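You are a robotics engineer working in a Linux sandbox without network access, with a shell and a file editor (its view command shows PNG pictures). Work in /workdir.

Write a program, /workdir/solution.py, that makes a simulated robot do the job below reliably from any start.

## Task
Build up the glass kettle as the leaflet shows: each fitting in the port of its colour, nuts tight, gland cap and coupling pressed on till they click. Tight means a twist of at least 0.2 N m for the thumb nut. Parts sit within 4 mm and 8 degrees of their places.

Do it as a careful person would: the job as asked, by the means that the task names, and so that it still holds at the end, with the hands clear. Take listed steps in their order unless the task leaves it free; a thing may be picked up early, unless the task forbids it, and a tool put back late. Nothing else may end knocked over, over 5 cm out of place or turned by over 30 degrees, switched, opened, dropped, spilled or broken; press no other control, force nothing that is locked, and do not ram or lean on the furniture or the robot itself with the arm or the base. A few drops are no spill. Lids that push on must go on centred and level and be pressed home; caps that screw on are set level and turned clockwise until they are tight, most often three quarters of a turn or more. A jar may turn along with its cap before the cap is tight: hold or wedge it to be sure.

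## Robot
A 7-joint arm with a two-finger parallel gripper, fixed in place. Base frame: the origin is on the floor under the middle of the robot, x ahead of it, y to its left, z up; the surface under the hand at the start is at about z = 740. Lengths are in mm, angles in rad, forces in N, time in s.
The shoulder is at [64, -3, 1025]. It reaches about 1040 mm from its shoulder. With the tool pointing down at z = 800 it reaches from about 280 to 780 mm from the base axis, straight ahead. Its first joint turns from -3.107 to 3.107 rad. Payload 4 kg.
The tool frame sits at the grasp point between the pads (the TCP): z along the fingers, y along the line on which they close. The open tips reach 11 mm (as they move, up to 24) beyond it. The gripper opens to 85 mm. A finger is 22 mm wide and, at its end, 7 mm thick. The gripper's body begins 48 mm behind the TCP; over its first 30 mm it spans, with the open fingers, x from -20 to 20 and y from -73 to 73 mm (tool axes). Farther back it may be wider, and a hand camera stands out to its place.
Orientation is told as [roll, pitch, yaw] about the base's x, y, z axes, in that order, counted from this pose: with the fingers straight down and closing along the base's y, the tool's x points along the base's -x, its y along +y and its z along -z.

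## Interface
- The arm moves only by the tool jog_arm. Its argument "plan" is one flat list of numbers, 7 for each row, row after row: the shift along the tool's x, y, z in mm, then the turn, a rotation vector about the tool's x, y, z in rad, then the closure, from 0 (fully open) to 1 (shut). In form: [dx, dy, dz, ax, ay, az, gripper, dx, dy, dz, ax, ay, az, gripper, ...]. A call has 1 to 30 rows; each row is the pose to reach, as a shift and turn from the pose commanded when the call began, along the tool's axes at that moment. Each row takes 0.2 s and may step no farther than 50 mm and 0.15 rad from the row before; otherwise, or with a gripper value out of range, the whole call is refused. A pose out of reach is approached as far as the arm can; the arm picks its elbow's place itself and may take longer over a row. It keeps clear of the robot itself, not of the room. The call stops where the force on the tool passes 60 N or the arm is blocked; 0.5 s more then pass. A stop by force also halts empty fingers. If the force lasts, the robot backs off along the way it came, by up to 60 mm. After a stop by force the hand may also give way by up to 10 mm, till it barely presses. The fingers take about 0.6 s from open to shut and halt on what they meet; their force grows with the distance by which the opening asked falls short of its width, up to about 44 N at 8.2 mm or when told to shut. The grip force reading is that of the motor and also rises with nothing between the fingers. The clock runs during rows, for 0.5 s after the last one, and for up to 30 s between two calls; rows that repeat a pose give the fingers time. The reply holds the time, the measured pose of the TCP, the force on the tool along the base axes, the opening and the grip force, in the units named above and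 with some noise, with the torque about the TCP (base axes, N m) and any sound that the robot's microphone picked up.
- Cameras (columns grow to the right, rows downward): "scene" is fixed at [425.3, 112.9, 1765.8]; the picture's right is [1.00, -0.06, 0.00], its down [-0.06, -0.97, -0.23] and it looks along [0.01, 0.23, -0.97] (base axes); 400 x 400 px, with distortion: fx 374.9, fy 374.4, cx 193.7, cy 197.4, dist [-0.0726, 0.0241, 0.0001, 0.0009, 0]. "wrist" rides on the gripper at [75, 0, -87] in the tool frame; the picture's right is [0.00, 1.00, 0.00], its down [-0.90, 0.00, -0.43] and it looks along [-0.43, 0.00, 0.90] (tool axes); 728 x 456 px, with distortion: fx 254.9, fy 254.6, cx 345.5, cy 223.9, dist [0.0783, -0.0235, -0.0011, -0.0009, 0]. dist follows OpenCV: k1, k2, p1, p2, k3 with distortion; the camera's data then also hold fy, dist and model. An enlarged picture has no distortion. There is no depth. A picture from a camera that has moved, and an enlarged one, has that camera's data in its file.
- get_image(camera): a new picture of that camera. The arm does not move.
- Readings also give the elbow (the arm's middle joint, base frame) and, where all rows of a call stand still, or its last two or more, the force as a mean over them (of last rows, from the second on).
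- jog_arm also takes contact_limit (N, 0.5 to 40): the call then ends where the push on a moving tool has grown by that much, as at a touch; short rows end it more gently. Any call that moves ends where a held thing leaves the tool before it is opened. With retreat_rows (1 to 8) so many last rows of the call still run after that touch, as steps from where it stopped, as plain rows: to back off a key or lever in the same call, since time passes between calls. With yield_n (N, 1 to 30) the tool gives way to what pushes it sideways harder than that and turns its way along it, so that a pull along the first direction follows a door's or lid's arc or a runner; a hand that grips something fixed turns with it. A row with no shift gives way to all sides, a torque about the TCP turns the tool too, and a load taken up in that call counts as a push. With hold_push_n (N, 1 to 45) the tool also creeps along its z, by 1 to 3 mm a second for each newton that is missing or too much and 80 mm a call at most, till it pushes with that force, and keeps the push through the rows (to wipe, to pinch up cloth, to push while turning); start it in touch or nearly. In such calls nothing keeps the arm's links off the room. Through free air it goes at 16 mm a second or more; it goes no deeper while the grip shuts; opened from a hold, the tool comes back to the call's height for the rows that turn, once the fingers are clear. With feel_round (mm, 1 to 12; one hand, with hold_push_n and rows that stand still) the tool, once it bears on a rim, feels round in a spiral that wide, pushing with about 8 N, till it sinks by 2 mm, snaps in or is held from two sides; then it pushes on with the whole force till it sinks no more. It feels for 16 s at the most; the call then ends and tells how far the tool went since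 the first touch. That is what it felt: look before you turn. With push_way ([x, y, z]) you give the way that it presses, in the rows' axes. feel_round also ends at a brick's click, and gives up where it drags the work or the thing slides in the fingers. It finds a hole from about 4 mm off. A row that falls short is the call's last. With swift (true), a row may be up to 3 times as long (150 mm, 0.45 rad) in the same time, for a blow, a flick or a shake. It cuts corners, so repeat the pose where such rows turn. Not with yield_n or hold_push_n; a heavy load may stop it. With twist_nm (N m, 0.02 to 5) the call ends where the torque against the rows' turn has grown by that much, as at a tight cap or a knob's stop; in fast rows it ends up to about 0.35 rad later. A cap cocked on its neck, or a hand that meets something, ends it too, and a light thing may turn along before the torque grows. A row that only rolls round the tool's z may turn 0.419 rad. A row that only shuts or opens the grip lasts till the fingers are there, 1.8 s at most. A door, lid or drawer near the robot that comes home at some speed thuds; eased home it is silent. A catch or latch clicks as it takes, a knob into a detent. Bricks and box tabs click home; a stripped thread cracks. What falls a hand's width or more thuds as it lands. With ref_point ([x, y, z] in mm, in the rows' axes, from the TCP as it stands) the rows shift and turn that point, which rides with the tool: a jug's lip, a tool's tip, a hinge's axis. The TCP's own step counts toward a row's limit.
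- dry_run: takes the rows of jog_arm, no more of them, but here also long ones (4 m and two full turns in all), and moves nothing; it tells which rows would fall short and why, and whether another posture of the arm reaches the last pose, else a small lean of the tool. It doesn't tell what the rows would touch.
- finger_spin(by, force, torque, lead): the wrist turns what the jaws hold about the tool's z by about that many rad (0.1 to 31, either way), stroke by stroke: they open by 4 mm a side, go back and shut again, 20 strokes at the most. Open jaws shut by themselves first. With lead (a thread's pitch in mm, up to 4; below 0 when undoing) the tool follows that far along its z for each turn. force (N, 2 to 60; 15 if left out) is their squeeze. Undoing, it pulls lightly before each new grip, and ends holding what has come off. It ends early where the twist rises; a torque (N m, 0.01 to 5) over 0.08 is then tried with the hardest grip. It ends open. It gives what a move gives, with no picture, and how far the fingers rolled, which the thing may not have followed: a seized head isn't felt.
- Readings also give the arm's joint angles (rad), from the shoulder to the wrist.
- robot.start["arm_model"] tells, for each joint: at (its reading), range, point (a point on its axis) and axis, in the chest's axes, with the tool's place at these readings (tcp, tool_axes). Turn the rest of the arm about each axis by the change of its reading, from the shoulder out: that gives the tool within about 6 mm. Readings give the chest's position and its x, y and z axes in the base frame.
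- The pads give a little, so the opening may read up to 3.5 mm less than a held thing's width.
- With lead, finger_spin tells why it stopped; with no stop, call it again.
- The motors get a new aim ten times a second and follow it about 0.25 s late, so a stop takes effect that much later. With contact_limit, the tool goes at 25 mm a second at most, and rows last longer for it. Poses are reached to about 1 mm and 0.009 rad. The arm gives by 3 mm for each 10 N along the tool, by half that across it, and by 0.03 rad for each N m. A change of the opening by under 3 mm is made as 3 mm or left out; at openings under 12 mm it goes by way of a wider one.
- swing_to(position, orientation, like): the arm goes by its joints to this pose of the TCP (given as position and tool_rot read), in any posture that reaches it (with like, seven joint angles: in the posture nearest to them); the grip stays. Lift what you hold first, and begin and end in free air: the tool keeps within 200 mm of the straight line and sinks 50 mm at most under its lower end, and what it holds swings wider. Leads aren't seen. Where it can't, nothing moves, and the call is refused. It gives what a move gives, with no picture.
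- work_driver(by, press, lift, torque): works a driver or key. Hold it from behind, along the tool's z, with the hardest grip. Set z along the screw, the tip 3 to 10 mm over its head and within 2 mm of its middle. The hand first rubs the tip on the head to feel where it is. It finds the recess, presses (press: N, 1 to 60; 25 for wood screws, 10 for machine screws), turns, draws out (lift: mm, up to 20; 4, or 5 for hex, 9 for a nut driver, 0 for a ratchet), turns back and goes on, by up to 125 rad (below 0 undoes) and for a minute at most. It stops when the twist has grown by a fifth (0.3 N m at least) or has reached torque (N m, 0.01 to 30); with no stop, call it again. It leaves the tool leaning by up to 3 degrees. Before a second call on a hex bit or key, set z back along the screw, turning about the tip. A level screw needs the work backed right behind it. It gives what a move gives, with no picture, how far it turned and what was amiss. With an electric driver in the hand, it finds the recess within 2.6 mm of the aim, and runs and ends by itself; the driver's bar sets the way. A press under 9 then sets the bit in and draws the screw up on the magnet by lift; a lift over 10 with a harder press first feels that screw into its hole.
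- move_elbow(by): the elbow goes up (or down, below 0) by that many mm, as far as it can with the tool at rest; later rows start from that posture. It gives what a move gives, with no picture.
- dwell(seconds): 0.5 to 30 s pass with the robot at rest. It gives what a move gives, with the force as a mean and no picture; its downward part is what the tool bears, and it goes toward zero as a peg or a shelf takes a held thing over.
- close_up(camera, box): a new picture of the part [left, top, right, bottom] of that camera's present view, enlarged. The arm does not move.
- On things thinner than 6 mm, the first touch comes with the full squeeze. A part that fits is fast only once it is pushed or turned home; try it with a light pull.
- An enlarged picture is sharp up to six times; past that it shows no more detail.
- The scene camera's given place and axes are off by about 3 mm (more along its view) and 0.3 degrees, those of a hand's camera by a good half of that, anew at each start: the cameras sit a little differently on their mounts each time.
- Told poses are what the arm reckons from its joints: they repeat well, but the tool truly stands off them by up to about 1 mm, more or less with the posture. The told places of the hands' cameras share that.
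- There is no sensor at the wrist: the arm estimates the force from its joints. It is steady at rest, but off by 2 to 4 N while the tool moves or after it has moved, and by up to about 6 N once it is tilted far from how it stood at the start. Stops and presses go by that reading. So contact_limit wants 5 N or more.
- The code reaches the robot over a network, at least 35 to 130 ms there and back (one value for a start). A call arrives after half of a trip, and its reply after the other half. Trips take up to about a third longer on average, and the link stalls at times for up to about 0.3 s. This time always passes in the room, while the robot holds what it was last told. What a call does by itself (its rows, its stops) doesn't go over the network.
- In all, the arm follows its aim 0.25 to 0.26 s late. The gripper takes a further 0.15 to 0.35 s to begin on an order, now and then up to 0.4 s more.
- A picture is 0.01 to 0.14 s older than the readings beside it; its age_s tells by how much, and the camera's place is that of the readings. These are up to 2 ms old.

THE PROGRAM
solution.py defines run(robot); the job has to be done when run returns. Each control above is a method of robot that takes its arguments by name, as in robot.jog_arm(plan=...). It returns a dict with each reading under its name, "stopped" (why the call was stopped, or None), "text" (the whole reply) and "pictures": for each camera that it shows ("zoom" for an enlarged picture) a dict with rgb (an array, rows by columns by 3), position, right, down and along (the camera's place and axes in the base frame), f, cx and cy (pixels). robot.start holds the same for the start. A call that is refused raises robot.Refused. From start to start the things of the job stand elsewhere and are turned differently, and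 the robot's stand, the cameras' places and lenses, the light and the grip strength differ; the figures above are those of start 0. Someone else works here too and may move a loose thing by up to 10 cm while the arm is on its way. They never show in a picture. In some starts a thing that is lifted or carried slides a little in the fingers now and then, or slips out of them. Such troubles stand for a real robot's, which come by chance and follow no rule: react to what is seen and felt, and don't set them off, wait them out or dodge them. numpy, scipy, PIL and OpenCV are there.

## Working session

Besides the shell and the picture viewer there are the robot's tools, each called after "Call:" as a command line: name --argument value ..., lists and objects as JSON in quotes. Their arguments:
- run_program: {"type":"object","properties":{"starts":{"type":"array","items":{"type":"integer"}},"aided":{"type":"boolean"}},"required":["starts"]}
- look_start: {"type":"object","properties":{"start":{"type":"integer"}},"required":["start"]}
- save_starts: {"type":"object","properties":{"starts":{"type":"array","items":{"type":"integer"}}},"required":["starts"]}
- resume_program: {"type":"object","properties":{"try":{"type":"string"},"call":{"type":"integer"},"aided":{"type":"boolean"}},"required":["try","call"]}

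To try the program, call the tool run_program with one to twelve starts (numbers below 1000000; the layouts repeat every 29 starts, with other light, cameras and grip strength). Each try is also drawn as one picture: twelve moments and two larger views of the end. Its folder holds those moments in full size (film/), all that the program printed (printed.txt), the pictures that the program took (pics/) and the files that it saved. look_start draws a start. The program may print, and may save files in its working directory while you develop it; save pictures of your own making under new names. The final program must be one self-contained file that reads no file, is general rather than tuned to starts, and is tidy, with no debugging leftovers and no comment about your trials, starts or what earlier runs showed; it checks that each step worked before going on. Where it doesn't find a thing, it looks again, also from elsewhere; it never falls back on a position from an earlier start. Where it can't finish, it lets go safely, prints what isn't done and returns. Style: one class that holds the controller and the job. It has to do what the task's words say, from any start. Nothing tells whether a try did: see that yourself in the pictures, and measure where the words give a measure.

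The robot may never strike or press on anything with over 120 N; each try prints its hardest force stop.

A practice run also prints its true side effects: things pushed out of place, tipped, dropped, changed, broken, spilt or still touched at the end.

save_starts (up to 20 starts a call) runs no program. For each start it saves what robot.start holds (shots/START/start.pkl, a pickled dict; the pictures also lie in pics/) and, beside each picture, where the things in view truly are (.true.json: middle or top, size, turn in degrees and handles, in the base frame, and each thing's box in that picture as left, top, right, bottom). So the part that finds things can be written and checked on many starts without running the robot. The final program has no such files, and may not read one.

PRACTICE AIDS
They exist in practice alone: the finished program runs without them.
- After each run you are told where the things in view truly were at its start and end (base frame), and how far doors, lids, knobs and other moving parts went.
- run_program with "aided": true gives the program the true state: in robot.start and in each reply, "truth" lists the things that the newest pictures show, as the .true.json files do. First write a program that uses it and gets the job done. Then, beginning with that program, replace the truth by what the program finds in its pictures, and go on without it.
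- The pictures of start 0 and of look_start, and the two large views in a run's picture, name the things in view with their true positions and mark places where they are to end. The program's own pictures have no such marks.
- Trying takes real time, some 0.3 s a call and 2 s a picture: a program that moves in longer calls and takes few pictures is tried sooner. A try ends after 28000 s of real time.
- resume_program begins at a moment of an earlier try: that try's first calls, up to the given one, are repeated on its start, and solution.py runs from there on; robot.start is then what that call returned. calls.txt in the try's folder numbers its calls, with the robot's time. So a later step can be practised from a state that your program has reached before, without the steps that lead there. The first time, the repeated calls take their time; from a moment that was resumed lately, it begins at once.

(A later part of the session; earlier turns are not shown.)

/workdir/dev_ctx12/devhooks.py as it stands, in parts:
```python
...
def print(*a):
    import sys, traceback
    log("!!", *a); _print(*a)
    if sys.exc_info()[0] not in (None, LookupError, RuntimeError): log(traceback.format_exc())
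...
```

View /workdir/pics/ends044.png

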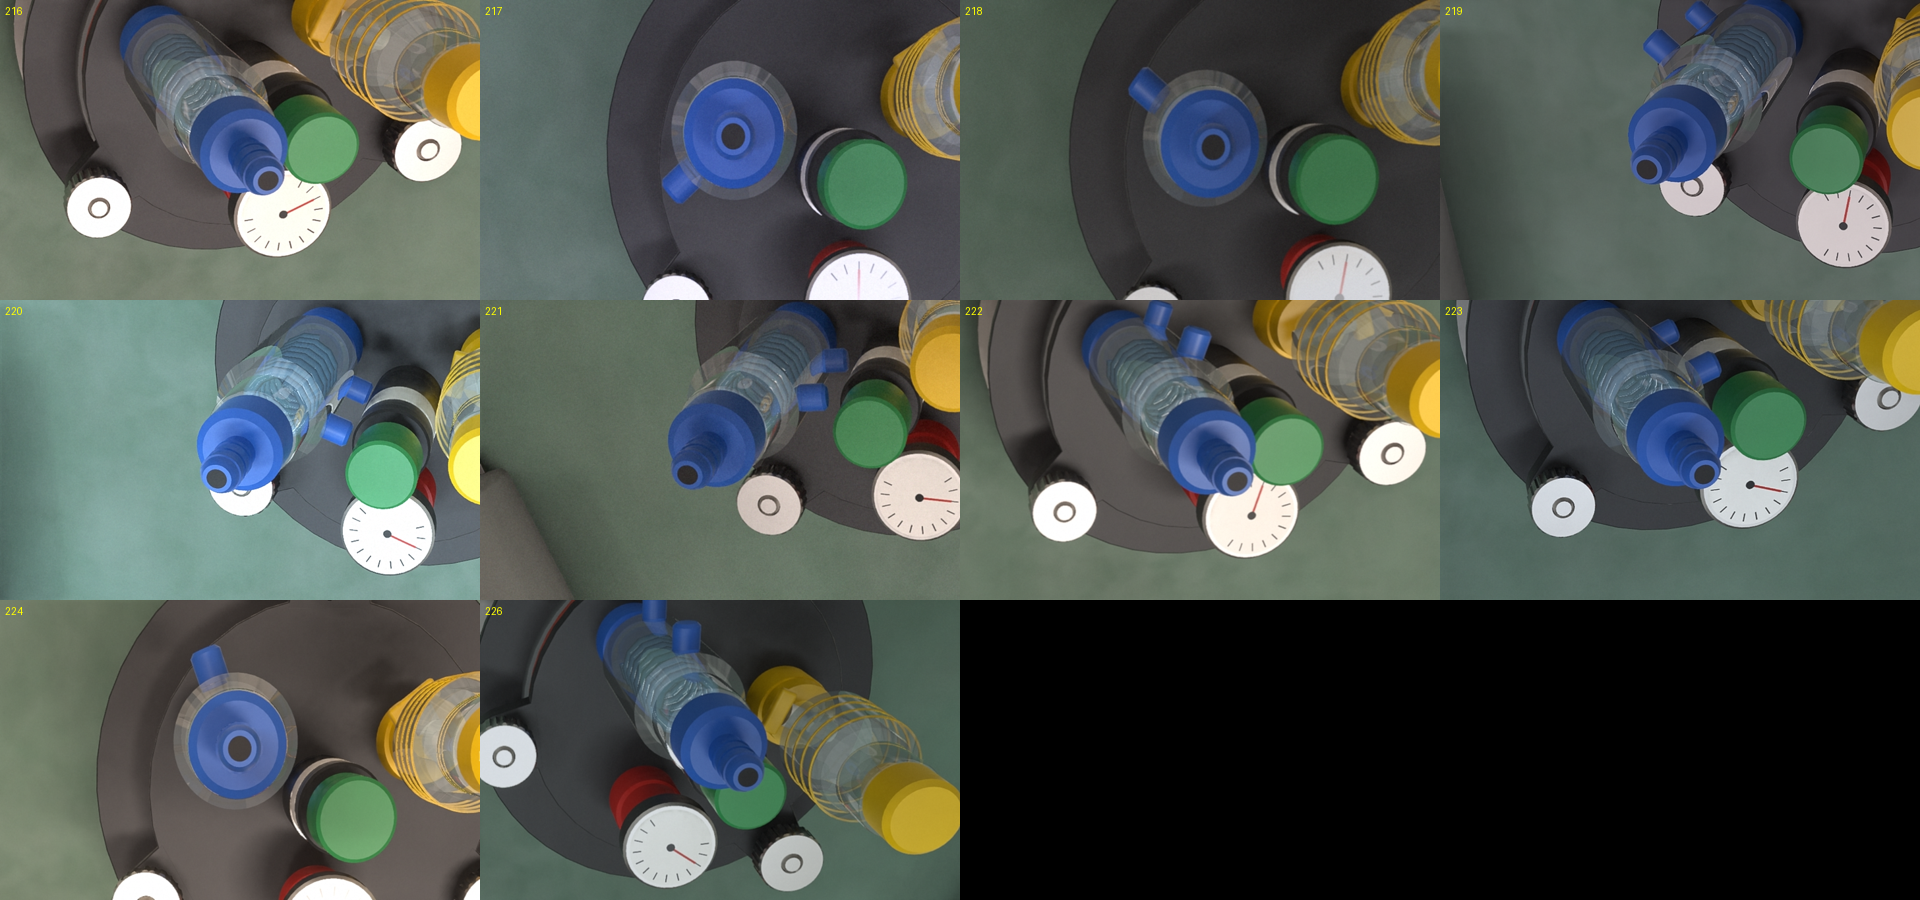

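```bash
cd /workdir && grep -n -B3 -A20 "^JOB" solution.py | cut -c1-140; grep -nE "#" solution.py | grep -v -- "-----" | sed -E 's/^([0-9]+):.*#/\1: #/' | cut -c1-130; for s in 205 208 210; do grep -E "^INSERT (cap|coupling)|^CHECK (cap|coupling)|^SNAP" runs/043_start$s/log.txt; done; python3 -c "import ast;ast.parse(open('/workdir/solution.py').read());print('parses')"
```

```text
944-
945-# In the leaflet's order: what takes the part, its foot's place there, and three heights above that place:
946-# where its way in begins, below which it is safely in, and where it first meets resistance.
947:JOB = {
948-    "ring": ("kettle", (0, 0, 100), 24, 3, 2),
949-    "stirrer": ("kettle", (0, 0, 26), 90, 8, 0),
950-    "plate": ("kettle", (0, 0, 112), 94, 4, 0),
951-    "nut 1": ("kettle", STUDS[0] + 122 * UP, 18, 11, 7.5),
952-    "nut 2": ("kettle", STUDS[1] + 122 * UP, 18, 11, 7.5),
953-    "nut 3": ("kettle", STUDS[2] + 122 * UP, 18, 11, 7.5),
954-    "gland": ("plate", (0, 0, 22.5), 71.5, 13, 0),
955-    "cap": ("gland", (0, 0, 37), 34.5, 12, 7),
956-    "coupling": ("stirrer", (0, 0, 166), 15, 11, 7.5),
957-    "pocket": ("plate", PORTS[RED] - 42 * UP, 68, 15, 0),
958-    "thermometer": ("pocket", (0, 0, 12), 72, 40, 0),
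959-    "funnel": ("plate", PORTS[YELLOW] - 8 * UP, 34, 15, 0),
960-    "stopper": ("funnel", (0, 0, 115), 14, 9, 0),
961-    "condenser": ("plate", PORTS[BLUE] + 4 * UP, 22, 15, 0),
962-    "nozzle": ("condenser", (0, 0, 112), 14, 9, 0),
963-}
964-NUTS = ("nut 1", "nut 2", "nut 3")
965-SNAPPING = ("cap", "coupling")
966-PLUGS = ("gland", "stopper", "nozzle")
967-SLIM = ("stirrer", "pocket", "thermometer", "funnel", "condenser")
24: # mm that the arm gives sideways for each newton
234: #                     red  yellow  blue  green  black  hole  white
610: # What marks a part in a picture: the mark's height on the part, the merit that a true sighting usually has,
611: # and rings (map, inner radius, outer radius, weight).
736: # it rests on two of its blades
945: # In the leaflet's order: what takes the part, its foot's place there, and three heights above that place:
946: # where its way in begins, below which it is safely in, and where it first meets resistance.
971: # Sections that the pads may take: lowest and highest point, radius, and the drawback of holding there.
972: # Those with a drawback over 1 only serve to fetch a part from beside something.
1004: # off the pads' middle, to keep the hand from something
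1010: # the fingers just clear what the part stands on
1033: # it is heavy enough to sag in the fingers
1038: # by its two ends, to fetch it from beside something
1502: # its colours tell little there
1579: # its foot shows between the blades
1601: # it can turn about its own axis
1664: # the ring lies loose under the hand
1791: # its blades have to pass the ring
1925: # feeling round would lever it out of the fingers
2012: # it will hide the ring
INSERT cap True [0.23 0.17 1.7 ]
SNAP True [-7.8  1.7 25. ]
CHECK cap 1.25
INSERT coupling True [0.03 0.69 4.77]
SNAP True [-1.1  1.7 24. ]
CHECK coupling 0.78
INSERT cap True [-0.47 -0.05  2.41]
SNAP True [-4.4 -7.4 24.9]
CHECK cap 1.28
INSERT coupling True [-0.   -0.28  5.66]
SNAP True [-2.5 -4.5 37.6]
CHECK coupling 0.48
INSERT cap True [0.65 0.48 2.04]
SNAP True [-5.3 -3.4 30.6]
CHECK cap 0.92
INSERT coupling True [ 0.15 -0.2   4.88]
SNAP True [-0.2  1.1 22.9]
CHECK coupling -0.25
parses
```

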